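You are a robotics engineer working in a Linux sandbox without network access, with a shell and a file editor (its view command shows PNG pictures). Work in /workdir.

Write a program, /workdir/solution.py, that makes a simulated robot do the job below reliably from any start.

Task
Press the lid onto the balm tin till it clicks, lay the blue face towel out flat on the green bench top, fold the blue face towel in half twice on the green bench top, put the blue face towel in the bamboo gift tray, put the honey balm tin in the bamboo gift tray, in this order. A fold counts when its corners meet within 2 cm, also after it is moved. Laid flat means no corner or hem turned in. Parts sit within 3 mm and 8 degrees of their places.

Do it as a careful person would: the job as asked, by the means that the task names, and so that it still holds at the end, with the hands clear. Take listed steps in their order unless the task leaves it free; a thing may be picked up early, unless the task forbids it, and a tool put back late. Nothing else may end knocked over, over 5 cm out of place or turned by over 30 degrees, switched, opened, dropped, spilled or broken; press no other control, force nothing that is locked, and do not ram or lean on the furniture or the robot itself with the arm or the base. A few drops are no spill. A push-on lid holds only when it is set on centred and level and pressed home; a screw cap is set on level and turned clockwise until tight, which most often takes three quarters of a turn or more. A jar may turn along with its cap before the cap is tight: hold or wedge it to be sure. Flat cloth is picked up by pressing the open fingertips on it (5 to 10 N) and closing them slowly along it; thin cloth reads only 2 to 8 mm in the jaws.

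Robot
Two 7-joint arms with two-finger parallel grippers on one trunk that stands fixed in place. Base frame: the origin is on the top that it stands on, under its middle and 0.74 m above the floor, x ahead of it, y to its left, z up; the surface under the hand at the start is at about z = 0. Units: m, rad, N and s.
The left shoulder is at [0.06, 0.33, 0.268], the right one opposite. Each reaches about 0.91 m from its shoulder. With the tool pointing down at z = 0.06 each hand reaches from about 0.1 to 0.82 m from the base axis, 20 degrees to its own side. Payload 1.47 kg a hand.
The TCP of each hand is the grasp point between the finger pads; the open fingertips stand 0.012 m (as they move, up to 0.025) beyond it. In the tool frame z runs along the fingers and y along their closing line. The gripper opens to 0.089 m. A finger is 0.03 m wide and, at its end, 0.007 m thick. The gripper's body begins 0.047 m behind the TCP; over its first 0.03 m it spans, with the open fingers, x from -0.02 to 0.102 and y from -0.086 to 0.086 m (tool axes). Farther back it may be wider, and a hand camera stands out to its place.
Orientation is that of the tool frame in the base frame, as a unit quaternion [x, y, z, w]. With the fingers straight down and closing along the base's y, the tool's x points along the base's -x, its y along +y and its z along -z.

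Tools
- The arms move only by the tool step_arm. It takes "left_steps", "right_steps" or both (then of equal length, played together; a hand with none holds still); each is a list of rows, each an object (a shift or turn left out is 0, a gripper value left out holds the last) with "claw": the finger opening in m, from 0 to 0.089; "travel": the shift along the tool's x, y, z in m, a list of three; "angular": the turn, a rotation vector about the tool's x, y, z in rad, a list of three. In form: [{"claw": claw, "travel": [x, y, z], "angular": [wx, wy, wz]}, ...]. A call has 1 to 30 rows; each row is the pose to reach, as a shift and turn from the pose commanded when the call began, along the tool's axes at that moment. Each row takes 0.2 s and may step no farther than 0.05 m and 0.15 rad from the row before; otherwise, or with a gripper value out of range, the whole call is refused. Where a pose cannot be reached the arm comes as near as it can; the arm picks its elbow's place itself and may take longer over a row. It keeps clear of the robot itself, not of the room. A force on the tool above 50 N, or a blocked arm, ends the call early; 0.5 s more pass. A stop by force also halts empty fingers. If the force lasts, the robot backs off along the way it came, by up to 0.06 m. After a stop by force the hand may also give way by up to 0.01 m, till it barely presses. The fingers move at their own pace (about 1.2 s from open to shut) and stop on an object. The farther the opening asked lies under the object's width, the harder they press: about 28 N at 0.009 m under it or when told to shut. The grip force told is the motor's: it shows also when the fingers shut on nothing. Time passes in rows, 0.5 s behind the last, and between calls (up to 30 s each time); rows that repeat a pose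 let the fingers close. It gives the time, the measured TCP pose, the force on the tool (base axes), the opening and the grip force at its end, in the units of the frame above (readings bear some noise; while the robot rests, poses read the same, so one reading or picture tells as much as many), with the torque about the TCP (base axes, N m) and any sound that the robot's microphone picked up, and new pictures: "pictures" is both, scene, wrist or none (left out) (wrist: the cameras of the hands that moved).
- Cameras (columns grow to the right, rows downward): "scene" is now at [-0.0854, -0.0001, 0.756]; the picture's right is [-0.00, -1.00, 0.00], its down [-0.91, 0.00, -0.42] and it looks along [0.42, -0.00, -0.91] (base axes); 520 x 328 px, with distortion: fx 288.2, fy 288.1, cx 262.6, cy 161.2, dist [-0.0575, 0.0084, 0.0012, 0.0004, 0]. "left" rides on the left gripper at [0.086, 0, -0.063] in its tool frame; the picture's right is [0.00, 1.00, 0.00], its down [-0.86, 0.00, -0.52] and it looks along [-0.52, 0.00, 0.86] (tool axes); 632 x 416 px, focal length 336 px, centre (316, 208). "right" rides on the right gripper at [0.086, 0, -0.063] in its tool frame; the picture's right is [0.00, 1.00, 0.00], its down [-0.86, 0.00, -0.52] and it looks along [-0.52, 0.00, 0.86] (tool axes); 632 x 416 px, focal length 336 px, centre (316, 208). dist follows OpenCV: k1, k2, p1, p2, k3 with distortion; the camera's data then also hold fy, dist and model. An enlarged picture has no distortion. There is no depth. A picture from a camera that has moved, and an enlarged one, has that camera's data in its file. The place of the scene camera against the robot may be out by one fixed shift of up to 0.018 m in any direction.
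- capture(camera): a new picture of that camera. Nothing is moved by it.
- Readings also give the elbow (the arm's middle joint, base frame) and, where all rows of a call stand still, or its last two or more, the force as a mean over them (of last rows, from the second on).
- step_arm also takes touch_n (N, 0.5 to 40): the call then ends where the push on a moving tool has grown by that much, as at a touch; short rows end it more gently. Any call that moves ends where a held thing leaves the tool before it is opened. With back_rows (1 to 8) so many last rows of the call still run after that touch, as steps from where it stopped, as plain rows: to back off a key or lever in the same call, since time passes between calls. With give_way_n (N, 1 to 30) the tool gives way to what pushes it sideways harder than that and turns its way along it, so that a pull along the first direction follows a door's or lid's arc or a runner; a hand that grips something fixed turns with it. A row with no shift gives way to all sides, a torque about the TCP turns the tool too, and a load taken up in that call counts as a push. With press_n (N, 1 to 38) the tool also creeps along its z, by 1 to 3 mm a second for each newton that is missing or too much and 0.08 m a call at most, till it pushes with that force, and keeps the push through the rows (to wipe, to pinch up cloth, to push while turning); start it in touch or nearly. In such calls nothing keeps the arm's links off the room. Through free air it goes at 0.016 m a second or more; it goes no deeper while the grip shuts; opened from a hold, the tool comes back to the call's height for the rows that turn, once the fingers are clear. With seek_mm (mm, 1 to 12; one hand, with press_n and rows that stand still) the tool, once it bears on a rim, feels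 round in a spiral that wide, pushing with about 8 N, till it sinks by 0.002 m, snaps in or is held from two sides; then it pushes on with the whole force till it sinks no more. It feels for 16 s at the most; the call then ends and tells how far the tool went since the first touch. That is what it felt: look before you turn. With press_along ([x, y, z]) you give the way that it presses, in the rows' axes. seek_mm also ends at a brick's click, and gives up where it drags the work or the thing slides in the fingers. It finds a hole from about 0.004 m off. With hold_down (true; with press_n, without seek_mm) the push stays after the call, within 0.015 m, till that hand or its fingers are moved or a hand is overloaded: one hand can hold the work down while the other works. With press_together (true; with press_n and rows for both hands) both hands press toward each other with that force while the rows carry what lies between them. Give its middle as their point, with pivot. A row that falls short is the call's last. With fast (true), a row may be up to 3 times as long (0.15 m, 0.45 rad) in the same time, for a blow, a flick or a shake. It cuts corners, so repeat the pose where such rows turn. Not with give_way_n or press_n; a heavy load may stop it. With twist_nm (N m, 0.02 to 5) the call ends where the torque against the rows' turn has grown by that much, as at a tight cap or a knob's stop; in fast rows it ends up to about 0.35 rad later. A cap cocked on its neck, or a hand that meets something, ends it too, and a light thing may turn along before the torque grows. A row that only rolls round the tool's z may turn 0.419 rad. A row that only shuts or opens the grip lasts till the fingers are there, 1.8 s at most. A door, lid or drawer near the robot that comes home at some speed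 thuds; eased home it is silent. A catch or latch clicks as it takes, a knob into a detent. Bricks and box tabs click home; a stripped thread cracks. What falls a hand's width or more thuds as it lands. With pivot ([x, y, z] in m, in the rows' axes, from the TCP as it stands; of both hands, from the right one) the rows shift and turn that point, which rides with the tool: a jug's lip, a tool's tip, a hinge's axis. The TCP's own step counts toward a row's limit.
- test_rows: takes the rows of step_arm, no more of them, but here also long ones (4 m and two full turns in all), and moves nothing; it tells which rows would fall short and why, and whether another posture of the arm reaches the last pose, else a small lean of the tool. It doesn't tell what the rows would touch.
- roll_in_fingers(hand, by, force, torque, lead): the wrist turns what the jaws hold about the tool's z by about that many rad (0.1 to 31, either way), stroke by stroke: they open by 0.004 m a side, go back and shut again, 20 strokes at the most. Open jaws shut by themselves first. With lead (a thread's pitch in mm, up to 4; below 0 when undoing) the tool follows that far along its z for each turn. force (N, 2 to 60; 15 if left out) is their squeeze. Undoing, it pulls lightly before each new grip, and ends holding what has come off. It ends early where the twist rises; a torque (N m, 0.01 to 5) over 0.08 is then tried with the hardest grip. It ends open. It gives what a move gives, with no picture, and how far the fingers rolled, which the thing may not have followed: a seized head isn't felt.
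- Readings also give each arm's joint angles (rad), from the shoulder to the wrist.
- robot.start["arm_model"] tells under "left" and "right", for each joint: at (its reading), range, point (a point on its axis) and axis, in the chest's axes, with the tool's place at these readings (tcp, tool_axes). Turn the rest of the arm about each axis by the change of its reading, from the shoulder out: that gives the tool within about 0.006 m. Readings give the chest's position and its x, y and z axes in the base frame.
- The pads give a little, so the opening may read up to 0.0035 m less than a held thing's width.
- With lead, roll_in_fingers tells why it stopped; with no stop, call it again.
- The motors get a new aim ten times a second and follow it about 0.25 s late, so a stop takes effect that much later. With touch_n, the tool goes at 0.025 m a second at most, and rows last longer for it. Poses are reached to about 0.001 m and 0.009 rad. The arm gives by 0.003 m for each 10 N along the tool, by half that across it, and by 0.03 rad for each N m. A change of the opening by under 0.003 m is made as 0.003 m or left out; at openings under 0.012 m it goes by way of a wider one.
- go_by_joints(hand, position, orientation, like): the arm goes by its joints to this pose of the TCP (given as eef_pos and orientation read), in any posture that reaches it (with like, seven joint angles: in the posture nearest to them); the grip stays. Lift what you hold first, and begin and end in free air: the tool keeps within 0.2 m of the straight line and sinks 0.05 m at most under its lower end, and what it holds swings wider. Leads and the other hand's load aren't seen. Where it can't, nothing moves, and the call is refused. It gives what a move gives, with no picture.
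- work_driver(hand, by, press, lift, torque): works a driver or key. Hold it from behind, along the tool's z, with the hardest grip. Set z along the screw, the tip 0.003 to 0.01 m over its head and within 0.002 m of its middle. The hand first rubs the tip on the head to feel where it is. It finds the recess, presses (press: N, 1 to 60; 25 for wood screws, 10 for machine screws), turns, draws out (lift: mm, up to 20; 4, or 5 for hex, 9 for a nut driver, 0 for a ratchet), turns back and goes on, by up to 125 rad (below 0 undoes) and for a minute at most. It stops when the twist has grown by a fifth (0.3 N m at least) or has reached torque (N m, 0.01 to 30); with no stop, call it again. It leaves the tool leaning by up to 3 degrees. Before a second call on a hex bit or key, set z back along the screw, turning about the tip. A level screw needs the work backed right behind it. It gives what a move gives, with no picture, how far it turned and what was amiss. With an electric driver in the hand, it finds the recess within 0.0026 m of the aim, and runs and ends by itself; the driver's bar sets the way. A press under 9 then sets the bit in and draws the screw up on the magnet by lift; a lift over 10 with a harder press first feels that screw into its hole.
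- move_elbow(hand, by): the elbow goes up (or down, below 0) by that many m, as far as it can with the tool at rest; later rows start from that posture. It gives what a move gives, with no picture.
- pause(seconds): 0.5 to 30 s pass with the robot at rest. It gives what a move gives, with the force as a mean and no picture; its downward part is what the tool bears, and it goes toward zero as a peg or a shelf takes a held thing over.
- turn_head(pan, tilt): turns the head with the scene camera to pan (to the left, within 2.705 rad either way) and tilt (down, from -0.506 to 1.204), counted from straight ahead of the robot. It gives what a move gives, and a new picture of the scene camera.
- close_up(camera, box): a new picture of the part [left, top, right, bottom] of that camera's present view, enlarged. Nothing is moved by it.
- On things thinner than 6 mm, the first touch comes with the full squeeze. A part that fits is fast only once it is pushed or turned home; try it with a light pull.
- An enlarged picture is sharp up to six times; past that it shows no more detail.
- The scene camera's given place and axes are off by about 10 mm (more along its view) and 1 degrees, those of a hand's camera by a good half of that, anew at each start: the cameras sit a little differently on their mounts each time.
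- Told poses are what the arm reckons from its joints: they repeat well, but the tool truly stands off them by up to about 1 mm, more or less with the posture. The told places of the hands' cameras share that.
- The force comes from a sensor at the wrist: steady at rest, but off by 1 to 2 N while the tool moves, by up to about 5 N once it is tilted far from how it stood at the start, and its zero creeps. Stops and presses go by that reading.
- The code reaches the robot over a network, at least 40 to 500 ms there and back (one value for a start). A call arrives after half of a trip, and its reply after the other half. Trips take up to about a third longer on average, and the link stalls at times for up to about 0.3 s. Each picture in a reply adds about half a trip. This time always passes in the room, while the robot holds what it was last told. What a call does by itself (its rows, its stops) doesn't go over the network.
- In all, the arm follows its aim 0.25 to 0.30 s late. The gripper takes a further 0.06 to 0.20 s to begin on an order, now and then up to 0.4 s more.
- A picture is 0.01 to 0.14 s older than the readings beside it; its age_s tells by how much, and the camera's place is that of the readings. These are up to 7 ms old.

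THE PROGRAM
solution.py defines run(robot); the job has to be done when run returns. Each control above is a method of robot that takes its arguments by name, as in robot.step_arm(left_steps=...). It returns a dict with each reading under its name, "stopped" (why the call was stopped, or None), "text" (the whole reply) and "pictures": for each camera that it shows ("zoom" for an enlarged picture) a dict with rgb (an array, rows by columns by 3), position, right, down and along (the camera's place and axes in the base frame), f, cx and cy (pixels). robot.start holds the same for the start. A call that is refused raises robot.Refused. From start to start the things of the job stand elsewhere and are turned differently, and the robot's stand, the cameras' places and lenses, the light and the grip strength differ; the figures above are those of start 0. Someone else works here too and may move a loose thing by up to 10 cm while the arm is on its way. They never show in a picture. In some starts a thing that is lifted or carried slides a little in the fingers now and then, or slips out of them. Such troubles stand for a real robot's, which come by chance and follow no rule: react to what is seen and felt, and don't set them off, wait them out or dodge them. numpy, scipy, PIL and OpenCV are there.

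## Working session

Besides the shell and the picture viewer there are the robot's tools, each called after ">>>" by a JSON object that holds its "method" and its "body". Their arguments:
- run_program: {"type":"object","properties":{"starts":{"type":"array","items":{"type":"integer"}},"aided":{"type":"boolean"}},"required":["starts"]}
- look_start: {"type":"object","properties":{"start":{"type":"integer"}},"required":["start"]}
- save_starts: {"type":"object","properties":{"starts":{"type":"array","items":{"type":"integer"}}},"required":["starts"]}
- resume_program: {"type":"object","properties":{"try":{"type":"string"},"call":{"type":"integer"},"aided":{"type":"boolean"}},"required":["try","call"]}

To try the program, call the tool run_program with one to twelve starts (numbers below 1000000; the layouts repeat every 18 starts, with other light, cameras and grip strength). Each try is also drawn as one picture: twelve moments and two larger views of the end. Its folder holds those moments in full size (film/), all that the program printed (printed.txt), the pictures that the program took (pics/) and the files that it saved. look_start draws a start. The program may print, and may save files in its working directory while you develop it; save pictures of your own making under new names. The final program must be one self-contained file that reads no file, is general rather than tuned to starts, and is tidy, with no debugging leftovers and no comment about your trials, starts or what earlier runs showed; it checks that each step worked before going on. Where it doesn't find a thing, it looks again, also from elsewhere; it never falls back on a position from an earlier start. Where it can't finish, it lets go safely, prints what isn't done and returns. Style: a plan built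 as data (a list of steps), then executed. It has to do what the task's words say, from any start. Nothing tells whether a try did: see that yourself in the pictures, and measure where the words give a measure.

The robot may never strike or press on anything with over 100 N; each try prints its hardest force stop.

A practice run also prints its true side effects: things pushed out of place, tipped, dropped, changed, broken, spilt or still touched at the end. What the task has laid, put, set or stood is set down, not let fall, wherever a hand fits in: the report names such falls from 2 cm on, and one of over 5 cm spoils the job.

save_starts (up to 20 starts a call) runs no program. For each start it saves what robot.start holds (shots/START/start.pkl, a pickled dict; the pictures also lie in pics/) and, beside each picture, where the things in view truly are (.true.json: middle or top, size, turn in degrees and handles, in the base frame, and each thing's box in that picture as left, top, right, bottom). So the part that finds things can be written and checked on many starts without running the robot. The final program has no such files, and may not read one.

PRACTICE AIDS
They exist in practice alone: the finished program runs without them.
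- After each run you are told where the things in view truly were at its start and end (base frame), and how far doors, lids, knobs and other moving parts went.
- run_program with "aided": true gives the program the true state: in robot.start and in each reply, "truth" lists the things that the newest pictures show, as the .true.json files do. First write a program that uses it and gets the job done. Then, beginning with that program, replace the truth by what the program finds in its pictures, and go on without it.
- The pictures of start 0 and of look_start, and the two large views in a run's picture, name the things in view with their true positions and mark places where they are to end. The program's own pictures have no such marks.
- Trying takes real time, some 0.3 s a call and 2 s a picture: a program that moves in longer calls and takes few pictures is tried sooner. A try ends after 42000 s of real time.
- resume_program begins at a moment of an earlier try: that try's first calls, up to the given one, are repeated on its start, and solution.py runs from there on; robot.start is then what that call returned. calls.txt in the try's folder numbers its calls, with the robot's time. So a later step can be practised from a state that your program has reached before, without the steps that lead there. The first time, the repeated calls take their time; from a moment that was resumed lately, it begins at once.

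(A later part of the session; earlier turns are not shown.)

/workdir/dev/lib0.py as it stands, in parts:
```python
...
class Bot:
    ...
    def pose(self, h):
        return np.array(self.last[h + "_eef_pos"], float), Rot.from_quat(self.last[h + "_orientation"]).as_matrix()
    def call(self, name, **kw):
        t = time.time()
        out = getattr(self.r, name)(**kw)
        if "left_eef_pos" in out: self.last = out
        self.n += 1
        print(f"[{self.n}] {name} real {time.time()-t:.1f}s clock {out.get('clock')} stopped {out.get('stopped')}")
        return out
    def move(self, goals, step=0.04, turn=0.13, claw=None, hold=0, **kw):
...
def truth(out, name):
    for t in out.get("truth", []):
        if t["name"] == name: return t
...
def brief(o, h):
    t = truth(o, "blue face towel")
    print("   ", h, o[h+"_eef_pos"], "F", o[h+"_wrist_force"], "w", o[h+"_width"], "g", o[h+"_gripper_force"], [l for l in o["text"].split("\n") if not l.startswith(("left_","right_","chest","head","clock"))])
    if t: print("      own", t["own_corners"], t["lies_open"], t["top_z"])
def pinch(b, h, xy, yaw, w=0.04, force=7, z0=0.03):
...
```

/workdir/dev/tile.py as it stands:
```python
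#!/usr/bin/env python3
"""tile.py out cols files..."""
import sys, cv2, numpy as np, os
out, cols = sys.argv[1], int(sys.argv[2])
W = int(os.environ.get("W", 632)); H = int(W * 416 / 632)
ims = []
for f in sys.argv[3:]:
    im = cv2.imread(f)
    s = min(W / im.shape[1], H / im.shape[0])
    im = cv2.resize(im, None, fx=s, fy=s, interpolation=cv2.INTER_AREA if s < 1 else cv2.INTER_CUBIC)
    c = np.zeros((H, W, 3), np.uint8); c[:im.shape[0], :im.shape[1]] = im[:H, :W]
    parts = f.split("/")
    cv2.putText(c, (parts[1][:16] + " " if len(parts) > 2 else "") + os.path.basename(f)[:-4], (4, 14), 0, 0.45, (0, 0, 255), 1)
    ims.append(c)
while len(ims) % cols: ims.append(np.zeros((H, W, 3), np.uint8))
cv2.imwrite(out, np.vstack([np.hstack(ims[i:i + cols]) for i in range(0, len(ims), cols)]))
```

>>> {"method": "run_program", "body": {"starts": [0], "aided": true}}

```text
start 0: the program ran to its end; ended at 29 s after 12 calls; force stops 0; side effects: none; picture: runs/003_start0/film.png
truly, at the start (base frame, m): balm tin lid middle [0.208, 0.346, 0.013], turned -105.0 degrees; blue face towel middle [0.337, -0.326, 0.02], its own corners [[0.337, -0.219, 0.017], [0.42, -0.267, 0.003], [0.398, -0.281, 0.028], [0.184, -0.374, 0.004]], 27% lying open; green bench top top [0.314, 0.005, 0.0], turned -90.0 degrees; bamboo gift tray inside top [0.465, 0.284, 0.005], turned -8.0 degrees; honey balm tin middle [0.287, 0.231, 0.022], turned 96.0 degrees; bamboo gift tray middle [0.465, 0.284, 0.014], turned -8.0 degrees; balm board middle [0.257, 0.3, 0.005], turned -90.0 degrees
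truly, at the end (base frame, m): balm tin lid middle [0.208, 0.346, 0.013], turned -105.0 degrees; blue face towel middle [0.338, -0.325, 0.019], its own corners [[0.337, -0.219, 0.017], [0.418, -0.265, 0.003], [0.412, -0.282, 0.012], [0.183, -0.374, 0.004]], 27% lying open; green bench top top [0.314, 0.005, 0.0], turned -90.0 degrees; bamboo gift tray inside top [0.465, 0.284, 0.005], turned -8.0 degrees; honey balm tin middle [0.287, 0.231, 0.022], turned 96.0 degrees; bamboo gift tray middle [0.465, 0.284, 0.014], turned -8.0 degrees; balm board middle [0.257, 0.3, 0.005], turned -90.0 degrees
on the row's line, as far along as the tool got"]
      own [[0.337, -0.219, 0.017], [0.419, -0.266, 0.003], [0.411, -0.282, 0.008], [0.183, -0.375, 0.003]] 0.27 0.048
[4] step_arm real 50.2s clock 14.8 stopped None
    right [0.4045, -0.2766, 0.0281] F [-0.9, -0.6, 7.0] w 0.0 g 22.8 ["right joints allow a turn about the tool's z of: [5.061, -1.047]"]
      own [[0.337, -0.219, 0.017], [0.417, -0.268, 0.002], [0.411, -0.283, 0.001], [0.184, -0.375, 0.005]] 0.26 0.047
[5] step_arm real 5.8s clock 16.3 stopped None
    right [0.4034, -0.277, 0.1057] F [0.2, -0.1, 0.0] w 0.0 g 22.7 ["right joints allow a turn about the tool's z of: [5.061, -1.92]"]
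      own [[0.337, -0.219, 0.017], [0.418, -0.265, 0.003], [0.412, -0.282, 0.012], [0.183, -0.374, 0.004]] 0.27 0.052
[6] step_arm real 3.3s clock 19.2 stopped None
    right [0.42, -0.1997, 0.2997] F [0.0, -0.1, 0.1] w 0.0 g 22.6 ["right joints allow a turn about the tool's z of: [4.887, -2.443]"]
      own [[0.337, -0.219, 0.017], [0.418, -0.265, 0.003], [0.412, -0.282, 0.012], [0.183, -0.374, 0.004]] 0.27 0.052
[7] step_arm real 3.4s clock 22.1 stopped None
    right [0.4201, -0.1498, 0.4992] F [-0.2, -0.4, -0.4] w 0.0 g 22.7 ["right joints allow a turn about the tool's z of: [4.712, -1.396]"]
      own [[0.337, -0.219, 0.017], [0.418, -0.265, 0.003], [0.412, -0.282, 0.012], [0.183, -0.374, 0.004]] 0.27 0.052
[8] turn_head real 1.6s clock 23.5 stopped None
    right [0.4202, -0.1501, 0.4995] F [-0.1, -0.2, -0.1] w 0.0 g 23.0 []
      own [[0.337, -0.219, 0.017], [0.418, -0.265, 0.003], [0.412, -0.282, 0.012], [0.183, -0.374, 0.004]] 0.27 0.052
[9] go_by_joints real 1.9s clock 25.5 stopped None
    left [0.4196, 0.2004, 0.3005] F [-0.6, 0.5, 0.8] w 0.0888 g 0.1 []
      own [[0.337, -0.219, 0.017], [0.418, -0.265, 0.003], [0.412, -0.282, 0.012], [0.183, -0.374, 0.004]] 0.27 0.052
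[10] capture real 0.5s clock None stopped None
[11] pause real 3.1s clock 29.2 stopped None
    right [0.4201, -0.15, 0.4995] F [-0.1, -0.2, -0.2] w 0.0 g 22.8 []
      own [[0.337, -0.219, 0.017], [0.418, -0.265, 0.003], [0.412, -0.282, 0.012], [0.183, -0.374, 0.004]] 0.27 0.052
[12] capture real 0.5s clock None stopped None
{'name': 'blue face towel', 'centre': [0.338, -0.325, 0.019], 'corners': [[0.31, -0.218, 0.028], [0.183, -0.374, 0.004], [0.347, -0.411, 0.007], [0.458, -0.356, 0.03]], 'top_z': 0.052, 'own_corners': [[0.337, -0.219, 0.017], [0.418, -0.265, 0.003], [0.412, -0.282, 0.012], [0.183, -0.374, 0.004]], 'lies_open': 0.27}
```

```bash
cd /workdir; head -12 runs/003_start0/printed.txt | cut -c1-600; P=runs/003_start0/pics; ls $P/*.png; dev/tile.py v/a.png 3 $P/002_right.png $P/004_right.png $P/005_right.png
```

```text
[1] step_arm real 2.0s clock 2.6 stopped None
[2] step_arm real 2.8s clock 3.6 stopped None
    right [0.4029, -0.2769, 0.0546] F [0.2, 0.2, 0.4] w 0.0399 g 0.1 ["right joints allow a turn about the tool's z of: [4.887, -1.047]"]
      own [[0.337, -0.219, 0.017], [0.42, -0.266, 0.003], [0.406, -0.282, 0.013], [0.184, -0.374, 0.004]] 0.27 0.049
[3] step_arm real 10.2s clock 5.5 stopped stopped in row 6 (right hand): the force on the tool changed by as much as was asked; the commanded pose now lies on the row's line, as far along as the tool got
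    right [0.4047, -0.2765, 0.0399] F [0.5, 0.0, 2.6] w 0.0399 g 0.4 ["right joints allow a turn about the tool's z of: [4.887, -1.047]", "stopped in row 6 (right hand): the force on the tool changed by as much as was asked; the commanded pose now lies on the row's line, as far along as the tool got"]
      own [[0.337, -0.219, 0.017], [0.419, -0.266, 0.003], [0.411, -0.282, 0.008], [0.183, -0.375, 0.003]] 0.27 0.048
[4] step_arm real 50.2s clock 14.8 stopped None
    right [0.4045, -0.2766, 0.0281] F [-0.9, -0.6, 7.0] w 0.0 g 22.8 ["right joints allow a turn about the tool's z of: [5.061, -1.047]"]
      own [[0.337, -0.219, 0.017], [0.417, -0.268, 0.002], [0.411, -0.283, 0.001], [0.184, -0.375, 0.005]] 0.26 0.047
[5] step_arm real 5.8s clock 16.3 stopped None
    right [0.4034, -0.277, 0.1057] F [0.2, -0.1, 0.0] w 0.0 g 22.7 ["right joints allow a turn about the tool's z of: [5.061, -1.92]"]
runs/003_start0/pics/000_left.png
runs/003_start0/pics/000_right.png
runs/003_start0/pics/000_scene.png
runs/003_start0/pics/002_right.png
runs/003_start0/pics/002_scene.png
runs/003_start0/pics/004_right.png
runs/003_start0/pics/004_scene.png
runs/003_start0/pics/005_right.png
runs/003_start0/pics/005_scene.png
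runs/003_start0/pics/006_right.png
runs/003_start0/pics/006_scene.png
runs/003_start0/pics/007_right.png
runs/003_start0/pics/007_scene.png
runs/003_start0/pics/008_scene.png
runs/003_start0/pics/010_left.png
runs/003_start0/pics/013_scene.png
```

View /workdir/v/a.png

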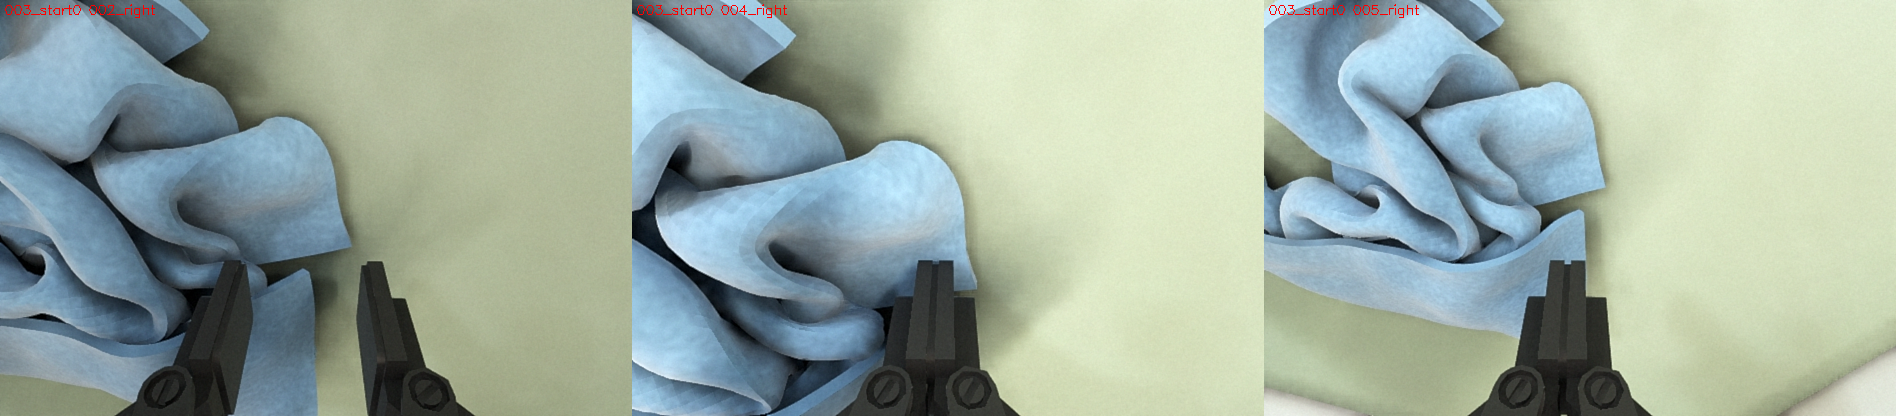

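```bash
cd /workdir; cat dev/lib0.py - > solution.py <<'EOF'
def run(robot):
    b = Bot(robot)
    tw = truth(robot.start, "blue face towel")
    c = np.array(tw["own_corners"][3])
    d = np.array([1.0, 0.1])
    yaw = 0.1
    o = pinch(b, "right", c[:2] + d * 0.045, yaw, w=0.05, z0=0.04)
    p, R = b.pose("right")
    o = b.move({"right": (p + [0, 0, 0.08], R)}, step=0.02, pictures="both"); brief(o, "right")
    o = b.move({"right": ([0.36, -0.25, 0.3], R)}, step=0.02, pictures="both"); brief(o, "right")
    o = b.move({"right": ([0.42, -0.15, 0.5], R)}, step=0.02, pictures="both"); brief(o, "right")
    o = b.call("turn_head", pan=-0.2, tilt=0.8); brief(o, "right")
    # left wrist camera looks sideways
    z = np.array([0, -1, 0.]); x = np.array([0, 0, 1.]); R = np.column_stack([x, np.cross(z, x), z])
    o = b.call("go_by_joints", hand="left", position=[0.42, 0.2, 0.3], orientation=Rot.from_matrix(R).as_quat().tolist()); brief(o, "left")
    o = b.call("capture", camera="left")
    o = b.call("pause", seconds=3);  brief(o, "right")
    o = b.call("capture", camera="scene")
    print(truth(o, "blue face towel"))
EOF
sed -i 's/if not l.startswith(("left_","right_","chest","head","clock"))/if not l.startswith(("left_","right_","chest","head","clock","stopped in")) and "joints allow" not in l/' dev/lib0.py solution.py
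```

```text
(no output)
```

>>> {"method": "run_program", "body": {"starts": [1], "aided": true}}

```text
start 1: the program ran to its end; ended at 35 s after 12 calls; force stops 0; side effects: face towel is still touched; picture: runs/004_start1/film.png
truly, at the start (base frame, m): balm tin lid middle [0.097, 0.176, 0.006], turned -11.0 degrees; blue face towel middle [0.435, -0.24, 0.02], its own corners [[0.42, -0.137, 0.019], [0.509, -0.172, 0.003], [0.487, -0.183, 0.029], [0.297, -0.32, 0.003]], 26% lying open; green bench top top [0.314, 0.005, 0.0], turned -90.0 degrees; bamboo gift tray inside top [0.475, 0.335, 0.005], turned -9.0 degrees; honey balm tin middle [0.286, 0.235, 0.022], turned 45.0 degrees; bamboo gift tray middle [0.475, 0.335, 0.014], turned -9.0 degrees; balm board middle [0.257, 0.3, 0.005], turned -90.0 degrees
truly, at the end (base frame, m): balm tin lid middle [0.097, 0.176, 0.006], turned -11.0 degrees; blue face towel middle [0.446, -0.146, 0.277], its own corners [[0.423, -0.197, 0.121], [0.48, -0.131, 0.038], [0.459, -0.093, 0.3], [0.377, -0.162, 0.481]], 11% lying open; green bench top top [0.314, 0.005, 0.0], turned -90.0 degrees; bamboo gift tray inside top [0.475, 0.335, 0.005], turned -9.0 degrees; honey balm tin middle [0.286, 0.235, 0.022], turned 45.0 degrees; bamboo gift tray middle [0.475, 0.335, 0.014], turned -9.0 degrees; balm board middle [0.257, 0.3, 0.005], turned -90.0 degrees
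 -0.183, 0.029], [0.297, -0.32, 0.003]] 0.26 0.06
[3] step_arm real 7.5s clock 7.0 stopped stopped in row 11 (right hand): the force on the tool changed by as much as was asked; the commanded pose now lies on the row's line, as far along as the tool got
    right [0.3431, -0.3147, 0.0289] F [0.5, 0.4, 2.7] w 0.0499 g 0.6 []
      own [[0.419, -0.137, 0.02], [0.509, -0.172, 0.003], [0.481, -0.184, 0.029], [0.297, -0.322, 0.004]] 0.26 0.058
[4] step_arm real 55.4s clock 17.8 stopped None
    right [0.3436, -0.3145, 0.0301] F [0.2, 0.2, 6.9] w 0.008 g 7.0 []
      own [[0.42, -0.137, 0.019], [0.509, -0.172, 0.003], [0.481, -0.184, 0.028], [0.3, -0.317, 0.012]] 0.24 0.058
[5] step_arm real 11.0s clock 19.6 stopped None
    right [0.3421, -0.3144, 0.108] F [0.1, 0.2, -0.3] w 0.0072 g 5.3 []
      own [[0.42, -0.137, 0.019], [0.509, -0.172, 0.003], [0.483, -0.189, 0.035], [0.299, -0.325, 0.089]] 0.25 0.099
[6] step_arm real 16.0s clock 22.8 stopped None
    right [0.3607, -0.2484, 0.2994] F [-0.1, 0.2, -0.4] w 0.0072 g 4.8 []
      own [[0.417, -0.131, 0.014], [0.509, -0.172, 0.003], [0.418, -0.191, 0.1], [0.318, -0.26, 0.28]] 0.2 0.288
[7] step_arm real 16.1s clock 26.2 stopped None
    right [0.4202, -0.1504, 0.4997] F [0.0, -0.5, -0.9] w 0.0072 g 5.5 []
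      own [[0.441, -0.196, 0.12], [0.484, -0.119, 0.039], [0.457, -0.092, 0.3], [0.377, -0.162, 0.481]] 0.11 0.488
[8] turn_head real 7.5s clock 27.9 stopped None
    right [0.4199, -0.1504, 0.4994] F [0.0, -0.2, -0.7] w 0.0072 g 5.2 []
      own [[0.417, -0.199, 0.121], [0.478, -0.138, 0.038], [0.46, -0.096, 0.299], [0.377, -0.162, 0.481]] 0.11 0.488
[9] go_by_joints real 10.3s clock 30.3 stopped None
    left [0.4202, 0.1997, 0.2999] F [-0.8, 0.1, 0.7] w 0.0888 g 0.1 []
      own [[0.422, -0.195, 0.12], [0.48, -0.129, 0.038], [0.46, -0.092, 0.3], [0.377, -0.162, 0.481]] 0.11 0.488
[10] capture real 1.7s clock None stopped None
[11] pause real 17.1s clock 34.7 stopped None
    right [0.42, -0.1504, 0.4994] F [0.1, -0.2, -0.6] w 0.0072 g 5.2 []
      own [[0.424, -0.197, 0.121], [0.48, -0.13, 0.038], [0.459, -0.093, 0.3], [0.377, -0.162, 0.481]] 0.11 0.488
[12] capture real 1.5s clock None stopped None
{'name': 'blue face towel', 'centre': [0.446, -0.146, 0.277], 'corners': [[0.479, -0.081, 0.069], [0.39, -0.092, 0.11], [0.442, -0.228, 0.209], [0.48, -0.221, 0.248]], 'top_z': 0.488, 'own_corners': [[0.423, -0.197, 0.121], [0.48, -0.131, 0.038], [0.459, -0.093, 0.3], [0.377, -0.162, 0.481]], 'lies_open': 0.11}
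```

```bash
cd /workdir; P=runs/004_start1/pics; dev/tile.py v/a.png 3 $P/002_right.png $P/004_right.png $P/005_right.png $P/006_scene.png $P/010_left.png $P/013_scene.png
```

```text
(no output)
```

View /workdir/v/a.png

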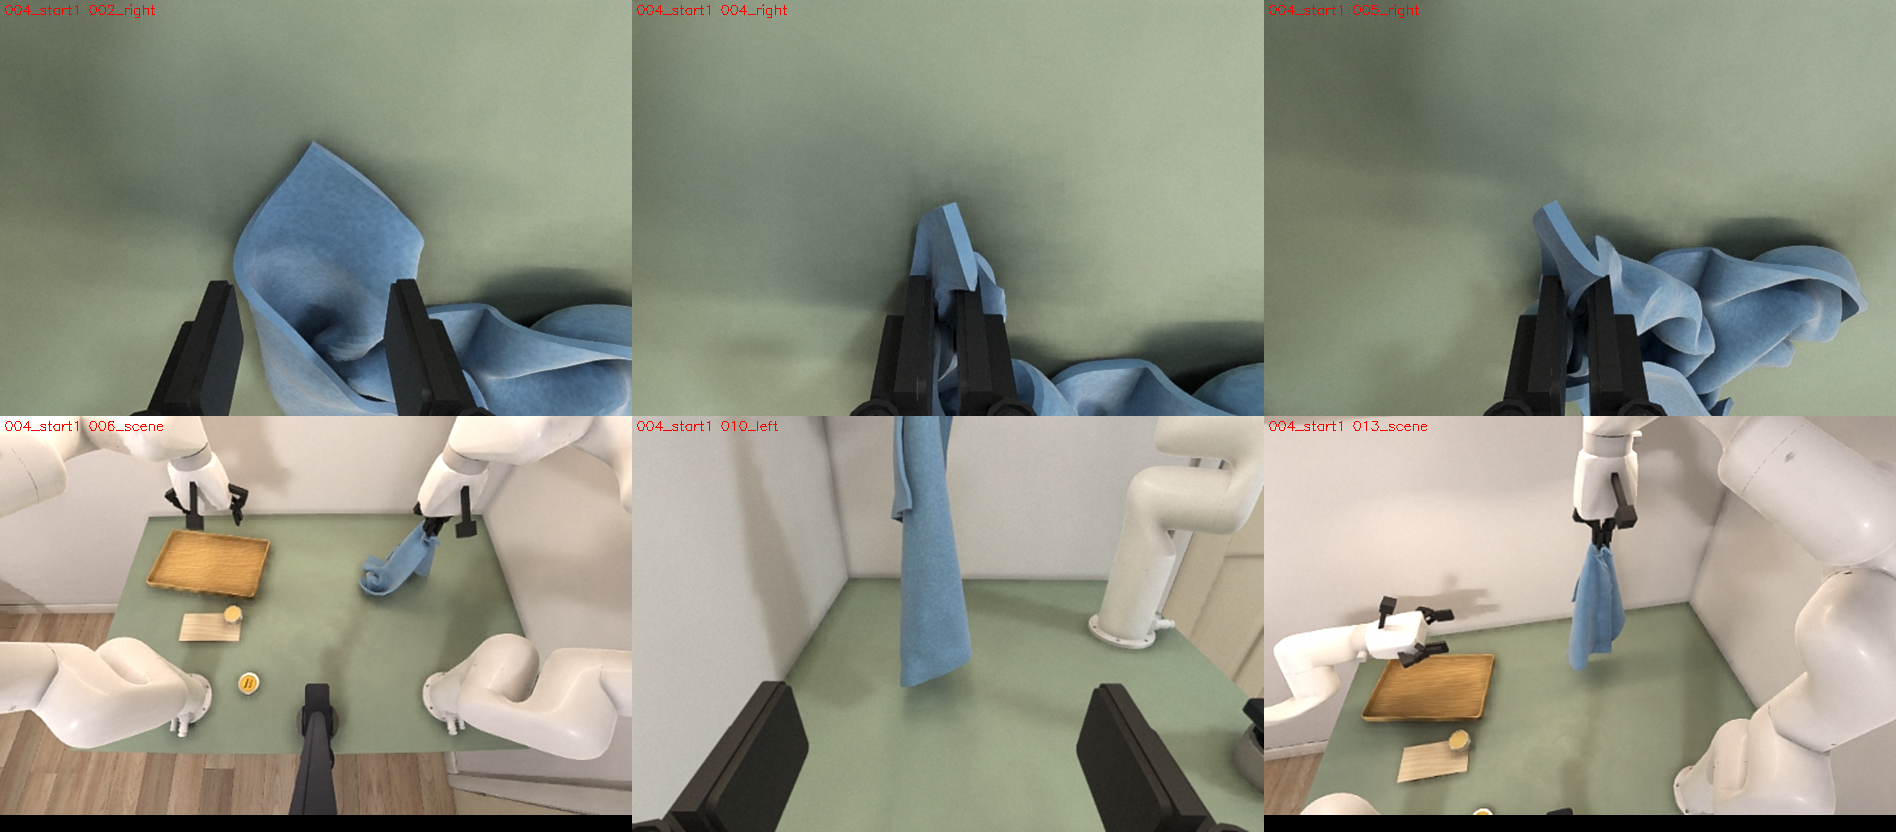

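```bash
cd /workdir; cat > dev/kin.py <<'EOF'
import numpy as np, pickle
from scipy.spatial.transform import Rotation as Rot
def fk(m, q, chest=np.array([0,0,0.268])):
    R = np.eye(3); t = np.zeros(3); pts=[]; axes=[]
    for a, p, d in zip(np.array(m["axis"]), np.array(m["point"]), np.array(q) - m["at"]):
        pts.append(R @ p + t + chest); axes.append(R @ a)
        Q = Rot.from_rotvec(a / np.linalg.norm(a) * d).as_matrix()
        t = R @ (p - Q @ p) + t; R = R @ Q
    return R @ m["tcp"] + t + chest, R @ np.array(m["tool_axes"]).T, np.array(pts), np.array(axes)
if __name__ == "__main__":
    np.set_printoptions(precision=4, suppress=True)
    for i in (0,2):
      s = pickle.load(open(f"shots/{i}/start.pkl", "rb"))
      for h in ("left", "right"):
        m = s["arm_model"][h]
        p, R, pts, ax = fk(m, np.zeros(7))
        if i==0: print(h, p, "\n", R, "\n", np.hstack([pts, ax]))
    for i in range(18):
        s = pickle.load(open(f"shots/{i}/start.pkl", "rb"))
        print(i, s["left_joint angles"], s["left_orientation"], s["right_joint angles"], s["right_elbow"], s["right_orientation"])
EOF
python3 dev/kin.py
```

```text
left [-0.0408  0.3301  1.1504] 
 [[-1.      0.0001 -0.0001]
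 [-0.0001 -1.      0.    ]
 [-0.0001  0.      1.    ]] 
 [[ 0.06    0.33    0.268   0.      0.     -1.    ]
 [ 0.06    0.33    0.268  -0.0001  1.      0.    ]
 [ 0.06    0.33    0.561  -0.0001 -0.     -1.    ]
 [ 0.1126  0.33    0.5611 -0.      1.     -0.0001]
 [ 0.0351  0.33    0.9036  0.     -0.     -1.    ]
 [ 0.0351  0.33    0.9036 -0.0001  1.      0.    ]
 [-0.0408  0.33    1.0006  0.0001 -0.     -1.    ]]
right [-0.041  -0.3299  1.1504] 
 [[-1.  0.  0.]
 [-0. -1.  0.]
 [ 0.  0.  1.]] 
 [[ 0.06   -0.33    0.268   0.      0.      1.    ]
 [ 0.06   -0.33    0.268  -0.0001  1.      0.    ]
 [ 0.06   -0.33    0.561  -0.      0.      1.    ]
 [ 0.1125 -0.33    0.5611  0.0001  1.     -0.    ]
 [ 0.035  -0.33    0.9036 -0.0001  0.0001  1.    ]
 [ 0.035  -0.33    0.9036 -0.      1.     -0.0001]
 [-0.041  -0.3299  1.0006  0.      0.      1.    ]]
0 [1.346, -0.387, -1.112, 2.079, -0.365, 1.26, -2.759] [-0.001, 1.0, 0.0, 0.001] [0.908, -0.4, -0.279, 2.183, -0.11, 1.346, -2.468] [0.0302, -0.3921, 0.5581] [0.0, 1.0, 0.0, 0.0]
1 [0.648, -0.415, -0.297, 2.293, -0.126, 1.251, -2.73] [0.001, 1.0, 0.0, 0.0] [1.047, -0.492, -0.398, 2.168, -0.187, 1.438, -2.423] [0.03, -0.4228, 0.549] [0.001, 1.0, -0.002, 0.0]
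2 [-1.157, -0.267, -0.061, 2.068, -0.017, 1.34, 1.93] [0.0, 1.0, 0.0, 0.0] [0.812, -0.246, -0.136, 1.958, -0.033, 1.428, -2.457] [0.051, -0.3501, 0.565] [0.001, 1.0, 0.0, 0.0]
3 [-1.368, -0.267, -0.037, 2.051, -0.009, 1.358, 1.74] [0.0, 1.0, 0.0, 0.0] [0.328, 0.438, 0.384, 1.415, -0.166, 1.318, -2.421] [0.2128, -0.257, 0.513] [-0.001, 1.0, 0.0, 0.0]
4 [-1.36, -0.257, -0.005, 2.185, -0.002, 1.213, 1.777] [0.0, 1.0, 0.0, 0.0] [0.627, -0.169, 0.068, 1.925, 0.012, 1.386, -2.45] [0.06, -0.3261, 0.5661] [0.0, 1.0, 0.0, 0.0]
5 [1.218, -0.834, -0.646, 2.143, -0.466, 1.705, -2.459] [0.0, 1.0, 0.0, 0.0] [0.447, 0.065, 0.19, 1.618, -0.012, 1.459, -2.503] [0.1189, -0.2909, 0.5569] [0.0, 1.0, 0.0, 0.0]
6 [0.487, 0.117, 0.195, 1.618, -0.023, 1.408, -2.457] [0.0, 1.0, 0.0, 0.0] [-0.932, -0.714, 0.531, 2.182, 0.339, 1.6, 2.637] [-0.0131, -0.1881, 0.519] [0.0, 1.0, 0.0, 0.0]
7 [0.667, -0.3, -0.267, 2.253, -0.084, 1.18, -2.697] [0.0, 1.0, 0.0, 0.0] [1.084, -0.442, -0.415, 2.152, -0.176, 1.4, -2.41] [0.0409, -0.4119, 0.5539] [-0.001, 1.0, 0.0, 0.0]
8 [0.84, -0.267, -0.171, 2.044, -0.045, 1.361, -2.456] [-0.001, 1.0, 0.0, 0.0] [1.234, -0.965, -0.668, 2.262, -0.543, 1.707, -2.41] [0.019, -0.5461, 0.4689] [-0.001, 1.0, -0.001, 0.0]
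9 [0.637, -0.463, -0.307, 2.307, -0.141, 1.281, -2.742] [0.0, 1.0, 0.0, 0.0] [1.019, -0.443, -0.361, 2.07, -0.152, 1.491, -2.44] [0.0329, -0.409, 0.5541] [0.0, 1.0, 0.0, 0.0]
10 [-1.356, -0.265, -0.038, 2.035, -0.009, 1.372, 1.751] [0.0, 1.0, 0.0, 0.001] [0.503, 0.094, 0.159, 1.728, -0.016, 1.321, -2.477] [0.125, -0.2849, 0.5551] [0.0, 1.0, 0.0, 0.0]
11 [0.929, -0.515, -0.321, 2.199, -0.157, 1.438, -2.473] [-0.001, 1.0, 0.0, 0.0] [1.016, -0.457, -0.361, 2.084, -0.155, 1.491, -2.44] [0.0309, -0.412, 0.5531] [0.0, 1.0, 0.0, -0.001]
12 [-1.435, -0.262, -0.023, 1.958, -0.003, 1.445, 1.688] [-0.001, 1.0, 0.0, 0.001] [0.469, 0.138, 0.227, 1.51, -0.031, 1.497, -2.447] [0.1362, -0.2779, 0.551] [0.0, 1.0, 0.0, 0.0]
13 [0.606, -0.157, 0.096, 1.906, 0.016, 1.389, -2.445] [0.0, 1.0, -0.002, 0.001] [1.248, -0.815, -0.731, 2.285, -0.508, 1.531, -2.423] [0.0341, -0.5179, 0.497] [0.0, 1.0, 0.0, 0.0]
14 [1.377, -0.976, -0.737, 2.236, -0.595, 1.707, -2.328] [0.0, 1.0, -0.001, 0.0] [0.463, -0.038, 0.094, 1.934, 0.003, 1.244, -2.587] [0.0949, -0.3068, 0.563] [0.0, 1.0, 0.0, 0.0]
15 [1.059, -0.613, -0.422, 2.218, -0.239, 1.496, -2.417] [0.002, 1.0, 0.001, 0.001] [0.469, -0.024, 0.096, 1.957, 0.003, 1.211, -2.578] [0.0979, -0.3049, 0.562] [0.0, 1.0, 0.0, -0.001]
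16 [-1.349, -0.262, -0.045, 1.962, -0.012, 1.442, 1.751] [0.0, 1.0, 0.0, 0.0] [0.182, 0.38, 0.506, 1.511, -0.188, 1.295, -2.435] [0.2041, -0.278, 0.5228] [0.0, 1.0, 0.0, 0.001]
17 [1.374, -0.918, -0.773, 2.257, -0.585, 1.625, -2.335] [-0.002, 1.0, -0.002, -0.002] [0.065, 0.246, 0.522, 1.431, -0.124, 1.494, -2.56] [0.173, -0.2969, 0.5408] [0.0, 1.0, -0.001, 0.001]
```

```bash
cd /workdir; cat > dev/lib1.py <<'EOF'
import time, json, pickle
import numpy as np, cv2
from scipy.spatial.transform import Rotation as Rot

SIDE = {"left": 1.0, "right": -1.0}
SHOULDER = {"left": np.array([0.06, 0.33]), "right": np.array([0.06, -0.33])}
np.set_printoptions(precision=3, suppress=True, linewidth=200)

def wrap(a):
    return (a + np.pi) % (2 * np.pi) - np.pi
def unit(v):
    return np.asarray(v, float) / np.linalg.norm(v)
def way(a):
    return np.array([np.cos(a), np.sin(a)])
def angle(v):
    return float(np.arctan2(v[1], v[0]))
def tip(w):
    return np.sqrt(0.055**2 - (w / 2 - 0.009) ** 2) - 0.030
def pose(xy, z, heading, lean=(0.0, 0.0)):
    """lean: horizontal direction the fingers point to, times the angle"""
    return np.array([xy[0], xy[1], z, heading, lean[0], lean[1]], float)
def axes(ps):
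    c, s = np.cos(ps[3]), np.sin(ps[3])
    return Rot.from_rotvec([ps[5], -ps[4], 0]).as_matrix() @ np.array([[c, s, 0], [s, -c, 0], [0, 0, -1.0]])
def at_tip(xy, z, heading, lean=(0, 0), w=0.008):
    ps = pose(xy, z, heading, lean)
    ps[:3] -= axes(ps)[:, 2] * tip(w)
    return ps
def fit_heading(h, xy, heading, period=np.pi, near=None):
    az = angle(np.asarray(xy)[:2] - SHOULDER[h])
    ref = az if near is None else near
    opts = [heading + k * period for k in range(-6, 7) if abs(heading + k * period - az) <= max(2.75, period / 2)]
    return min(opts, key=lambda a: abs(a - ref))

class Bot:
    def __init__(self, robot):
        self.r = robot
        self.last = robot.start
        self.n = 0
        self.t0 = time.time()
    def frame(self, h):
        return np.array(self.last[h + "_eef_pos"], float), Rot.from_quat(self.last[h + "_orientation"]).as_matrix()
    def now(self, h):
        p, R = self.frame(h)
        z = R[:, 2]
        s = np.hypot(z[0], z[1])
        lean = z[:2] / max(s, 1e-9) * np.arctan2(s, -z[2])
        x = Rot.from_rotvec([-lean[1], lean[0], 0]).apply(R[:, 0])
        q = self.last[h + "_joint angles"]
        guess = -SIDE[h] * (q[0] + q[2] - q[6])
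        return pose(p, p[2], guess + wrap(angle(x) - guess), lean)
    def call(self, name, **kw):
        out = getattr(self.r, name)(**kw)
        if "left_eef_pos" in out: self.last = out
        self.n += 1
        notes = [l[:160] for l in out["text"].split("\n") if not l.startswith(("left_","right_","chest","head","clock","stopped in")) and "joints allow" not in l and "times; it has" not in l]
        if notes or out.get("stopped"): print(f"   [{self.n}] {name}", (out.get("stopped") or "")[:90], notes)
        return out
    def go(self, step=0.04, turn=0.13, claw=None, hold=0, pictures="none", **kw):
        paths = {h: np.atleast_2d(kw.pop(h)) for h in SIDE if h in kw}
        claws = claw if isinstance(claw, dict) else {h: claw for h in paths}
        prev = {h: self.now(h) for h in paths}
        rows = {h: [] for h in paths}
        for i in range(len(next(iter(paths.values())))):
            n = 1
            for h in paths:
                d = paths[h][i] - prev[h]
                n = max(n, int(np.ceil(np.linalg.norm(d[:3]) / step)), int(np.ceil(np.linalg.norm(d[3:]) / turn)))
            for h in paths:
                rows[h] += [prev[h] + (paths[h][i] - prev[h]) * (k + 1) / n for k in range(n)]
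                prev[h] = paths[h][i]
        for h in paths: rows[h] += [prev[h]] * hold
        total = len(rows[h])
        for a in range(0, total, 30):
            args = {}
            for h in paths:
                p0, R0 = self.frame(h)
                args[h + "_steps"] = [dict(travel=(R0.T @ (ps[:3] - p0)).tolist(), angular=Rot.from_matrix(R0.T @ axes(ps)).as_rotvec().tolist(),
                                           **({} if claws.get(h) is None else {"claw": claws[h]})) for ps in rows[h][a:a + 30]]
            if pictures != "none" and a + 30 >= total: args["pictures"] = pictures
            out = self.call("step_arm", **args, **kw)
            if out["stopped"]: break
        return out
    def show(self, tag, *hands):
        o = self.last
        s = f"[{self.n}] t={o['clock']} real={time.time()-self.t0:.0f} {tag}"
        for h in hands:
            s += f"\n      {h} {self.now(h)} F{o[h+'_wrist_force']} w={o[h+'_width']} g={o[h+'_gripper_force']} q={np.round(o[h+'_joint angles'],1).tolist()}"
        t = truth(o, "blue face towel")
        if t: s += f"\n      own {t['own_corners']} open {t['lies_open']} top {t['top_z']}"
        print(s)
def truth(out, name):
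    for t in out.get("truth", []):
        if t["name"] == name: return t
def corners(b):
    return np.array(truth(b.last, "blue face towel")["own_corners"])
def pinch(b, grips, w=0.05, force=7, z0=0.012, n=3, pictures="none"):
    """grips: hand -> (xy, heading[, lean])"""
    def P(z): return {h: at_tip(g[0], z, g[1], g[2] if len(g) > 2 else (0, 0), w) for h, g in grips.items()}
    b.go(**{h: [P(0.09)[h], P(z0)[h]] for h in grips}, claw=w, pictures=pictures)
    rows = [{"claw": w}] * 3 + [{"claw": w * (1 - (i + 1) / n)} for i in range(n)]
    for h in grips:
        b.go(**{h: P(-0.004)[h]}, step=0.004, touch_n=3)
        o = b.call("step_arm", **{h + "_steps": rows}, press_n=force, **({} if pictures == "none" else {"pictures": pictures}))
        b.show("pinched", h)
    return o
EOF
cat dev/lib1.py - > solution.py <<'EOF'
def run(robot):
    b = Bot(robot)
    b.show("start", "left", "right")
    r = b.now("right"); l = b.now("left")
    # lay the hanging towel down, trailing to the left
    b.go(right=[pose((0.38, 0.0), 0.50, r[3]), pose((0.38, -0.06), 0.45, r[3]), pose((0.38, -0.36), 0.2, r[3])], left=[pose((0.40, 0.25), 0.25, -np.pi)] * 3, pictures="both")
    b.show("trailed", "left", "right")
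    b.call("close_up", camera="scene", box=[200, 60, 420, 200])
    c = corners(b)
    d = unit(b.now("right")[:2] - c[1][:2])
    xy = c[1][:2] + d * 0.035
    hd = fit_heading("left", xy, angle(-d), 2 * np.pi)
    print("heading", hd)
    b.go(left=pose(xy, 0.2, hd))
    pinch(b, {"left": (xy, hd)}, pictures="both")
    # stretch the diagonal
    l = b.now("left"); r = b.now("right")
    b.go(left=[pose(xy, 0.12, hd), pose((0.5, 0.04), 0.28, hd)], right=[pose((0.38, -0.33), 0.2, r[3]), pose((0.5, -0.34), 0.28, r[3])], step=0.03, pictures="both")
    b.show("diagonal", "left", "right")
    b.go(left=[pose((0.5, 0.06), 0.28, hd)], right=[pose((0.5, -0.35), 0.28, r[3])], step=0.01, pictures="both")
    b.show("diagonal", "left", "right")
EOF
```

```text
(no output)
```

>>> {"method": "resume_program", "body": {"try": "004_start1", "call": 7, "aided": true}}

```text
start 1: the program ran to its end; ended at 55 s after 9 calls; force stops 0; side effects: face towel is still touched; picture: runs/005_start1/film.png
truly, at the start (base frame, m): balm tin lid middle [0.097, 0.176, 0.006], turned -11.0 degrees; blue face towel middle [0.435, -0.24, 0.02], its own corners [[0.42, -0.137, 0.019], [0.509, -0.172, 0.003], [0.487, -0.183, 0.029], [0.297, -0.32, 0.003]], 26% lying open; green bench top top [0.314, 0.005, 0.0], turned -90.0 degrees; bamboo gift tray inside top [0.475, 0.335, 0.005], turned -9.0 degrees; honey balm tin middle [0.286, 0.235, 0.022], turned 45.0 degrees; bamboo gift tray middle [0.475, 0.335, 0.014], turned -9.0 degrees; balm board middle [0.257, 0.3, 0.005], turned -90.0 degrees
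truly, at the end (base frame, m): balm tin lid middle [0.097, 0.176, 0.006], turned -11.0 degrees; blue face towel middle [0.491, 0.022, 0.125], its own corners [[0.46, 0.029, 0.168], [0.478, 0.09, 0.075], [0.537, -0.023, 0.003], [0.433, -0.046, 0.003]], 11% lying open; green bench top top [0.314, 0.005, 0.0], turned -90.0 degrees; bamboo gift tray inside top [0.475, 0.335, 0.005], turned -9.0 degrees; honey balm tin middle [0.286, 0.235, 0.022], turned 45.0 degrees; bamboo gift tray middle [0.475, 0.335, 0.014], turned -9.0 degrees; balm board middle [0.257, 0.3, 0.005], turned -90.0 degrees
4    0.25   0.25  -3.144  0.     0.   ] F[0.1, -0.5, 0.0] w=0.0888 g=0.1 q=[0.6, -0.5, -0.3, 2.4, -0.2, 1.2, -2.8]
      right [ 0.378 -0.296  0.251  3.244 -0.008  0.004] F[0.0, 0.0, -0.3] w=0.0072 g=4.7 q=[0.9, -0.7, -0.7, 2.4, -0.4, 1.3, -2.8]
      own [[0.387, -0.193, 0.004], [0.388, -0.075, 0.005], [0.447, -0.225, 0.056], [0.335, -0.307, 0.232]] open 0.24 top 0.24
heading 1.5265813698785584
   [3] step_arm  ['the right forearm leant on something, up to 11 N', 'stops so far: 1']
   [4] step_arm  ['the right forearm leant on something, up to 10 N', 'stops so far: 1']
   [5] step_arm  ['the right forearm leant on something, up to 10 N', 'stops so far: 1']
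   [6] step_arm stopped in row 3 (left hand): the force on the tool changed by as much as was asked; the c ['the right forearm leant on something, up to 10 N', 'stops so far: 1']
   [7] step_arm  ['the right forearm leant on something, up to 9 N', 'stops so far: 1']
[7] t=46.9 real=115 pinched
      left [ 0.388 -0.114  0.035  1.52   0.005 -0.009] F[0.3, -0.5, 8.3] w=0.0083 g=27.5 q=[0.7, 0.5, 0.2, 1.9, -0.2, 0.7, 2.6]
      own [[0.372, -0.196, 0.004], [0.376, -0.079, 0.005], [0.425, -0.225, 0.054], [0.335, -0.307, 0.233]] open 0.23 top 0.241
   [8] step_arm stopped in row 4 (right hand): the arm was blocked (forearm on something outside); the com ['the right forearm leant on something, up to 57 N', 'hardest press of base, trunk or arm so far: 56 N', 'stops so far: 2']
[8] t=48.4 real=127 diagonal
      left [ 0.387 -0.11   0.081  1.527  0.007 -0.007] F[1.5, -1.0, 4.5] w=0.008 g=26.3 q=[0.7, 0.4, 0.2, 1.9, -0.1, 0.8, 2.6]
      right [ 0.379 -0.312  0.224  3.248 -0.013 -0.013] F[0.0, 0.6, 0.2] w=0.0072 g=5.4 q=[0.9, -0.7, -0.7, 2.5, -0.4, 1.2, -2.8]
      own [[0.353, -0.179, 0.004], [0.363, -0.079, 0.005], [0.404, -0.237, 0.032], [0.336, -0.324, 0.205]] open 0.24 top 0.213
   [9] step_arm stopped in row 28 (right hand): the held thing left the tool; the commanded pose is now th ['the right forearm leant on something, up to 28 N', 'hardest press of base, trunk or arm so far: 56 N', 'stops so far: 2']
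[9] t=55.0 real=168 diagonal
      left [ 0.492  0.049  0.264  1.531 -0.007  0.004] F[0.0, -0.3, -0.5] w=0.008 g=25.6 q=[0.5, 0.1, 0.1, 1.8, -0.0, 1.2, 2.1]
      right [ 0.492 -0.345  0.276  3.246  0.     0.   ] F[0.2, 0.2, 0.0] w=0.0 g=12.8 q=[1.1, -0.3, -1.0, 2.1, -0.3, 1.3, -3.1]
      own [[0.461, 0.03, 0.168], [0.473, 0.075, 0.072], [0.537, -0.023, 0.004], [0.433, -0.046, 0.003]] open 0.11 top 0.265
```

```bash
cd /workdir; head -8 runs/005_start1/printed.txt | cut -c1-400; P=runs/005_start1/pics; ls $P/*.png | tr '\n' ' '; cat runs/005_start1/calls.txt | tr '\n' ';'; dev/tile.py v/a.png 3 $(ls $P/*.png | grep -v "000_" | grep "scene\|zoom\|left" | head -6)
```

```text
[0] t=26.2 real=0 start
      left [ 0.405  0.224  0.275 -3.144  0.     0.   ] F[0.1, -0.1, 0.0] w=0.0888 g=0.0 q=[0.6, -0.4, -0.3, 2.3, -0.1, 1.2, -2.7]
      right [ 0.42  -0.15   0.5    3.248  0.01   0.009] F[0.0, -0.5, -0.9] w=0.0072 g=4.9 q=[1.0, -0.1, -0.5, 1.4, -0.1, 1.9, -2.7]
      own [[0.441, -0.196, 0.12], [0.484, -0.119, 0.039], [0.457, -0.092, 0.3], [0.377, -0.162, 0.481]] open 0.11 top 0.488
   [1] step_arm stopped in row 16 (right hand): the arm was blocked; the commanded pose is now the measure ['the right forearm leant on something, up to 21 N', 'stops so far: 1']
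[1] t=30.3 real=21 trailed
      left [ 0.4    0.25   0.25  -3.144  0.     0.   ] F[0.1, -0.5, 0.0] w=0.0888 g=0.1 q=[0.6, -0.5, -0.3, 2.4, -0.2, 1.2, -2.8]
      right [ 0.378 -0.296  0.251  3.244 -0.008  0.004] F[0.0, 0.0, -0.3] w=0.0072 g=4.7 q=[0.9, -0.7, -0.7, 2.4, -0.4, 1.3, -2.8]
runs/005_start1/pics/011_right.png runs/005_start1/pics/011_scene.png runs/005_start1/pics/012_left.png runs/005_start1/pics/012_right.png runs/005_start1/pics/012_scene.png runs/005_start1/pics/013_zoom.png runs/005_start1/pics/017_left.png runs/005_start1/pics/017_scene.png runs/005_start1/pics/019_left.png runs/005_start1/pics/019_scene.png runs/005_start1/pics/020_left.png runs/005_start1/pics/020_right.png runs/005_start1/pics/020_scene.png runs/005_start1/pics/021_left.png runs/005_start1/pics/021_right.png runs/005_start1/pics/021_scene.png 1 2.5 s step_arm;2 3.7 s step_arm;3 7.0 s step_arm;4 17.8 s step_arm;5 19.6 s step_arm;6 22.8 s step_arm;7 26.2 s step_arm;8 30.3 s step_arm;9 30.9 s close_up;10 38.0 s step_arm;11 40.0 s step_arm;12 41.8 s step_arm;13 43.5 s step_arm;14 46.9 s step_arm;15 48.4 s step_arm;16 55.0 s step_arm;
```

View /workdir/v/a.png

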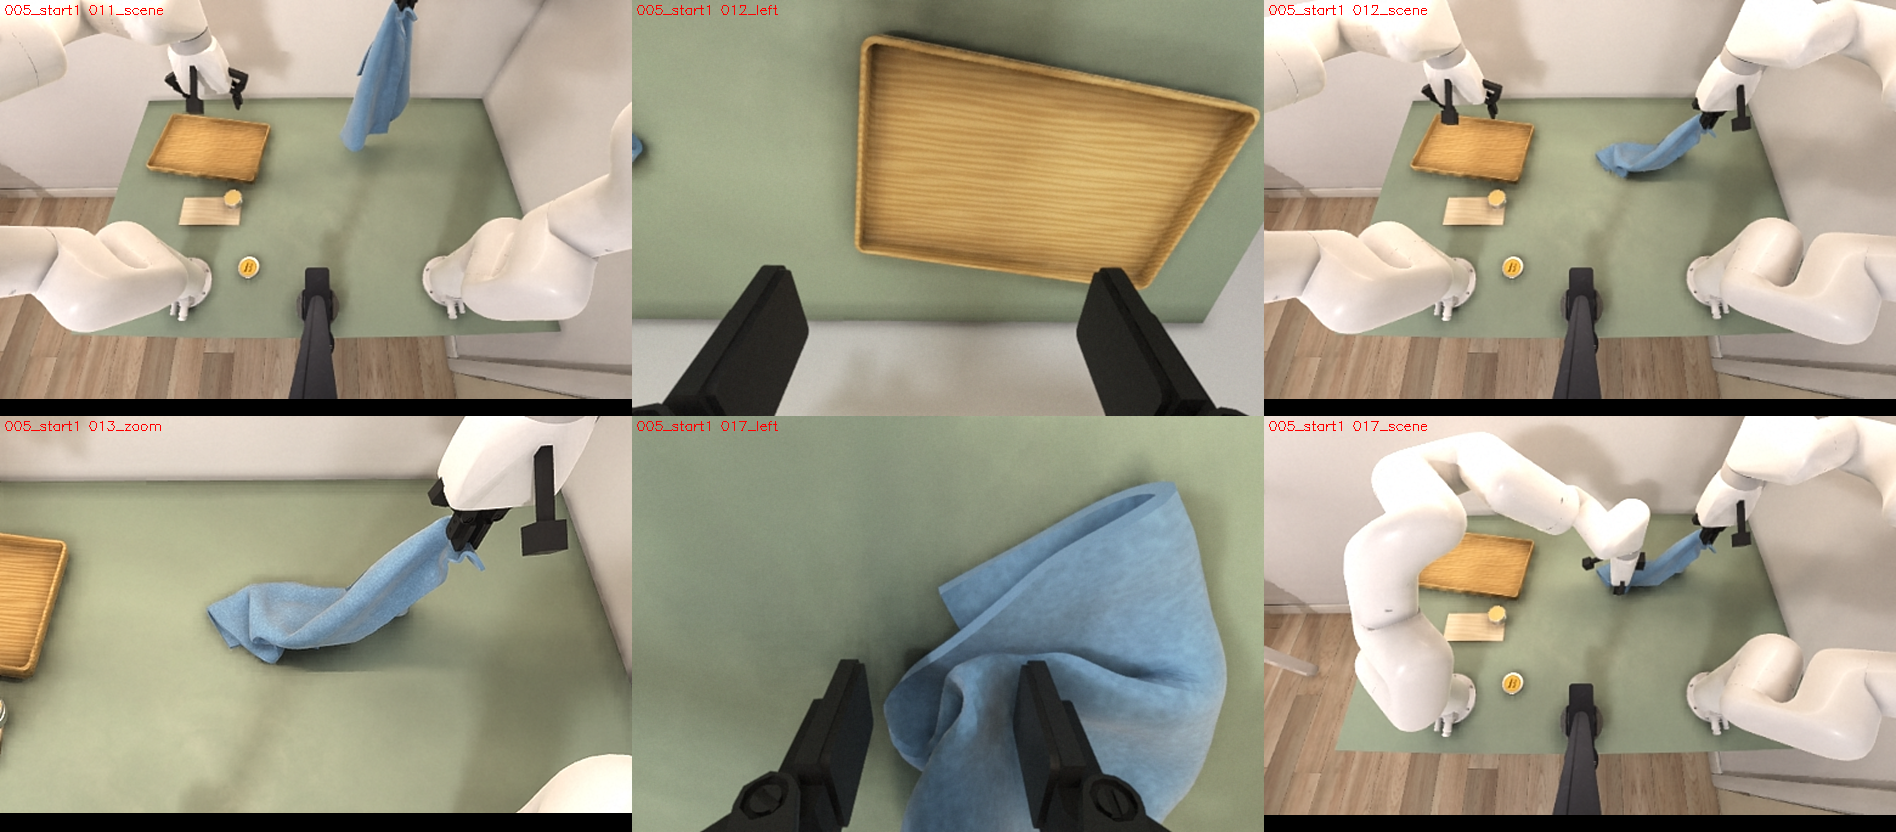

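```bash
cd /workdir; cat dev/lib1.py dev/kin.py | sed '/^if __name__/,$d' > solution.py; cat >> solution.py <<'EOF'
def ik(m, ps, q, w=None):
    q = np.array(q, float); R = axes(ps)
    for _ in range(100):
        p1, R1, pts, ax = fk(m, q)
        e = np.r_[ps[:3] - p1, Rot.from_matrix(R @ R1.T).as_rotvec()]
        J = np.vstack([np.cross(ax, p1 - pts).T, ax.T])
        d = J.T @ np.linalg.solve(J @ J.T + 1e-5 * np.eye(6), e)
        q += d * min(1, 0.3 / (np.abs(d).max() + 1e-9))
    return q
def run(robot):
    b = Bot(robot); m = robot.start["arm_model"]["right"]
    log = []
    def rec(tag):
        log.append((tag, b.now("right").tolist(), b.last["right_joint angles"], b.last["right_elbow"], b.last["clock"]))
        print(tag, b.last["clock"], b.now("right")[:4], b.last["right_joint angles"], b.last["right_elbow"])
    b.go(left=pose((0.35, 0.35), 0.3, -2.5))
    for sw in (0.0, 0.6):
        ps = pose((0.40, -0.25), 0.2, 1.0)
        q = ik(m, ps, [0.2 - sw, -0.4, sw, 2.2, 0.3 * sw, 1.3, -0.8])
        print("like", q)
        b.call("go_by_joints", hand="right", position=ps[:3].tolist(), orientation=Rot.from_matrix(axes(ps)).as_quat().tolist(), like=q.tolist()); rec("joints")
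        b.go(right=ps, hold=6); rec("still")
        for p in [((0.30, -0.25), 0.15, 1.0), ((0.28, -0.15), 0.12, 1.0), ((0.45, -0.05), 0.12, 1.0), ((0.45, -0.05), 0.12, -0.5), ((0.40, -0.15), 0.5, -0.5), ((0.35, -0.4), 0.3, -0.5), ((0.35, -0.4), 0.3, 1.5), ((0.40, -0.25), 0.2, 1.0)]:
            b.go(right=pose(*p)); rec("go")
    b.call("move_elbow", hand="right", by=-0.03); rec("elbow")
    b.call("move_elbow", hand="right", by=0.1); rec("elbow")
    json.dump(log, open("log.json", "w"))
EOF
```

```text
(no output)
```

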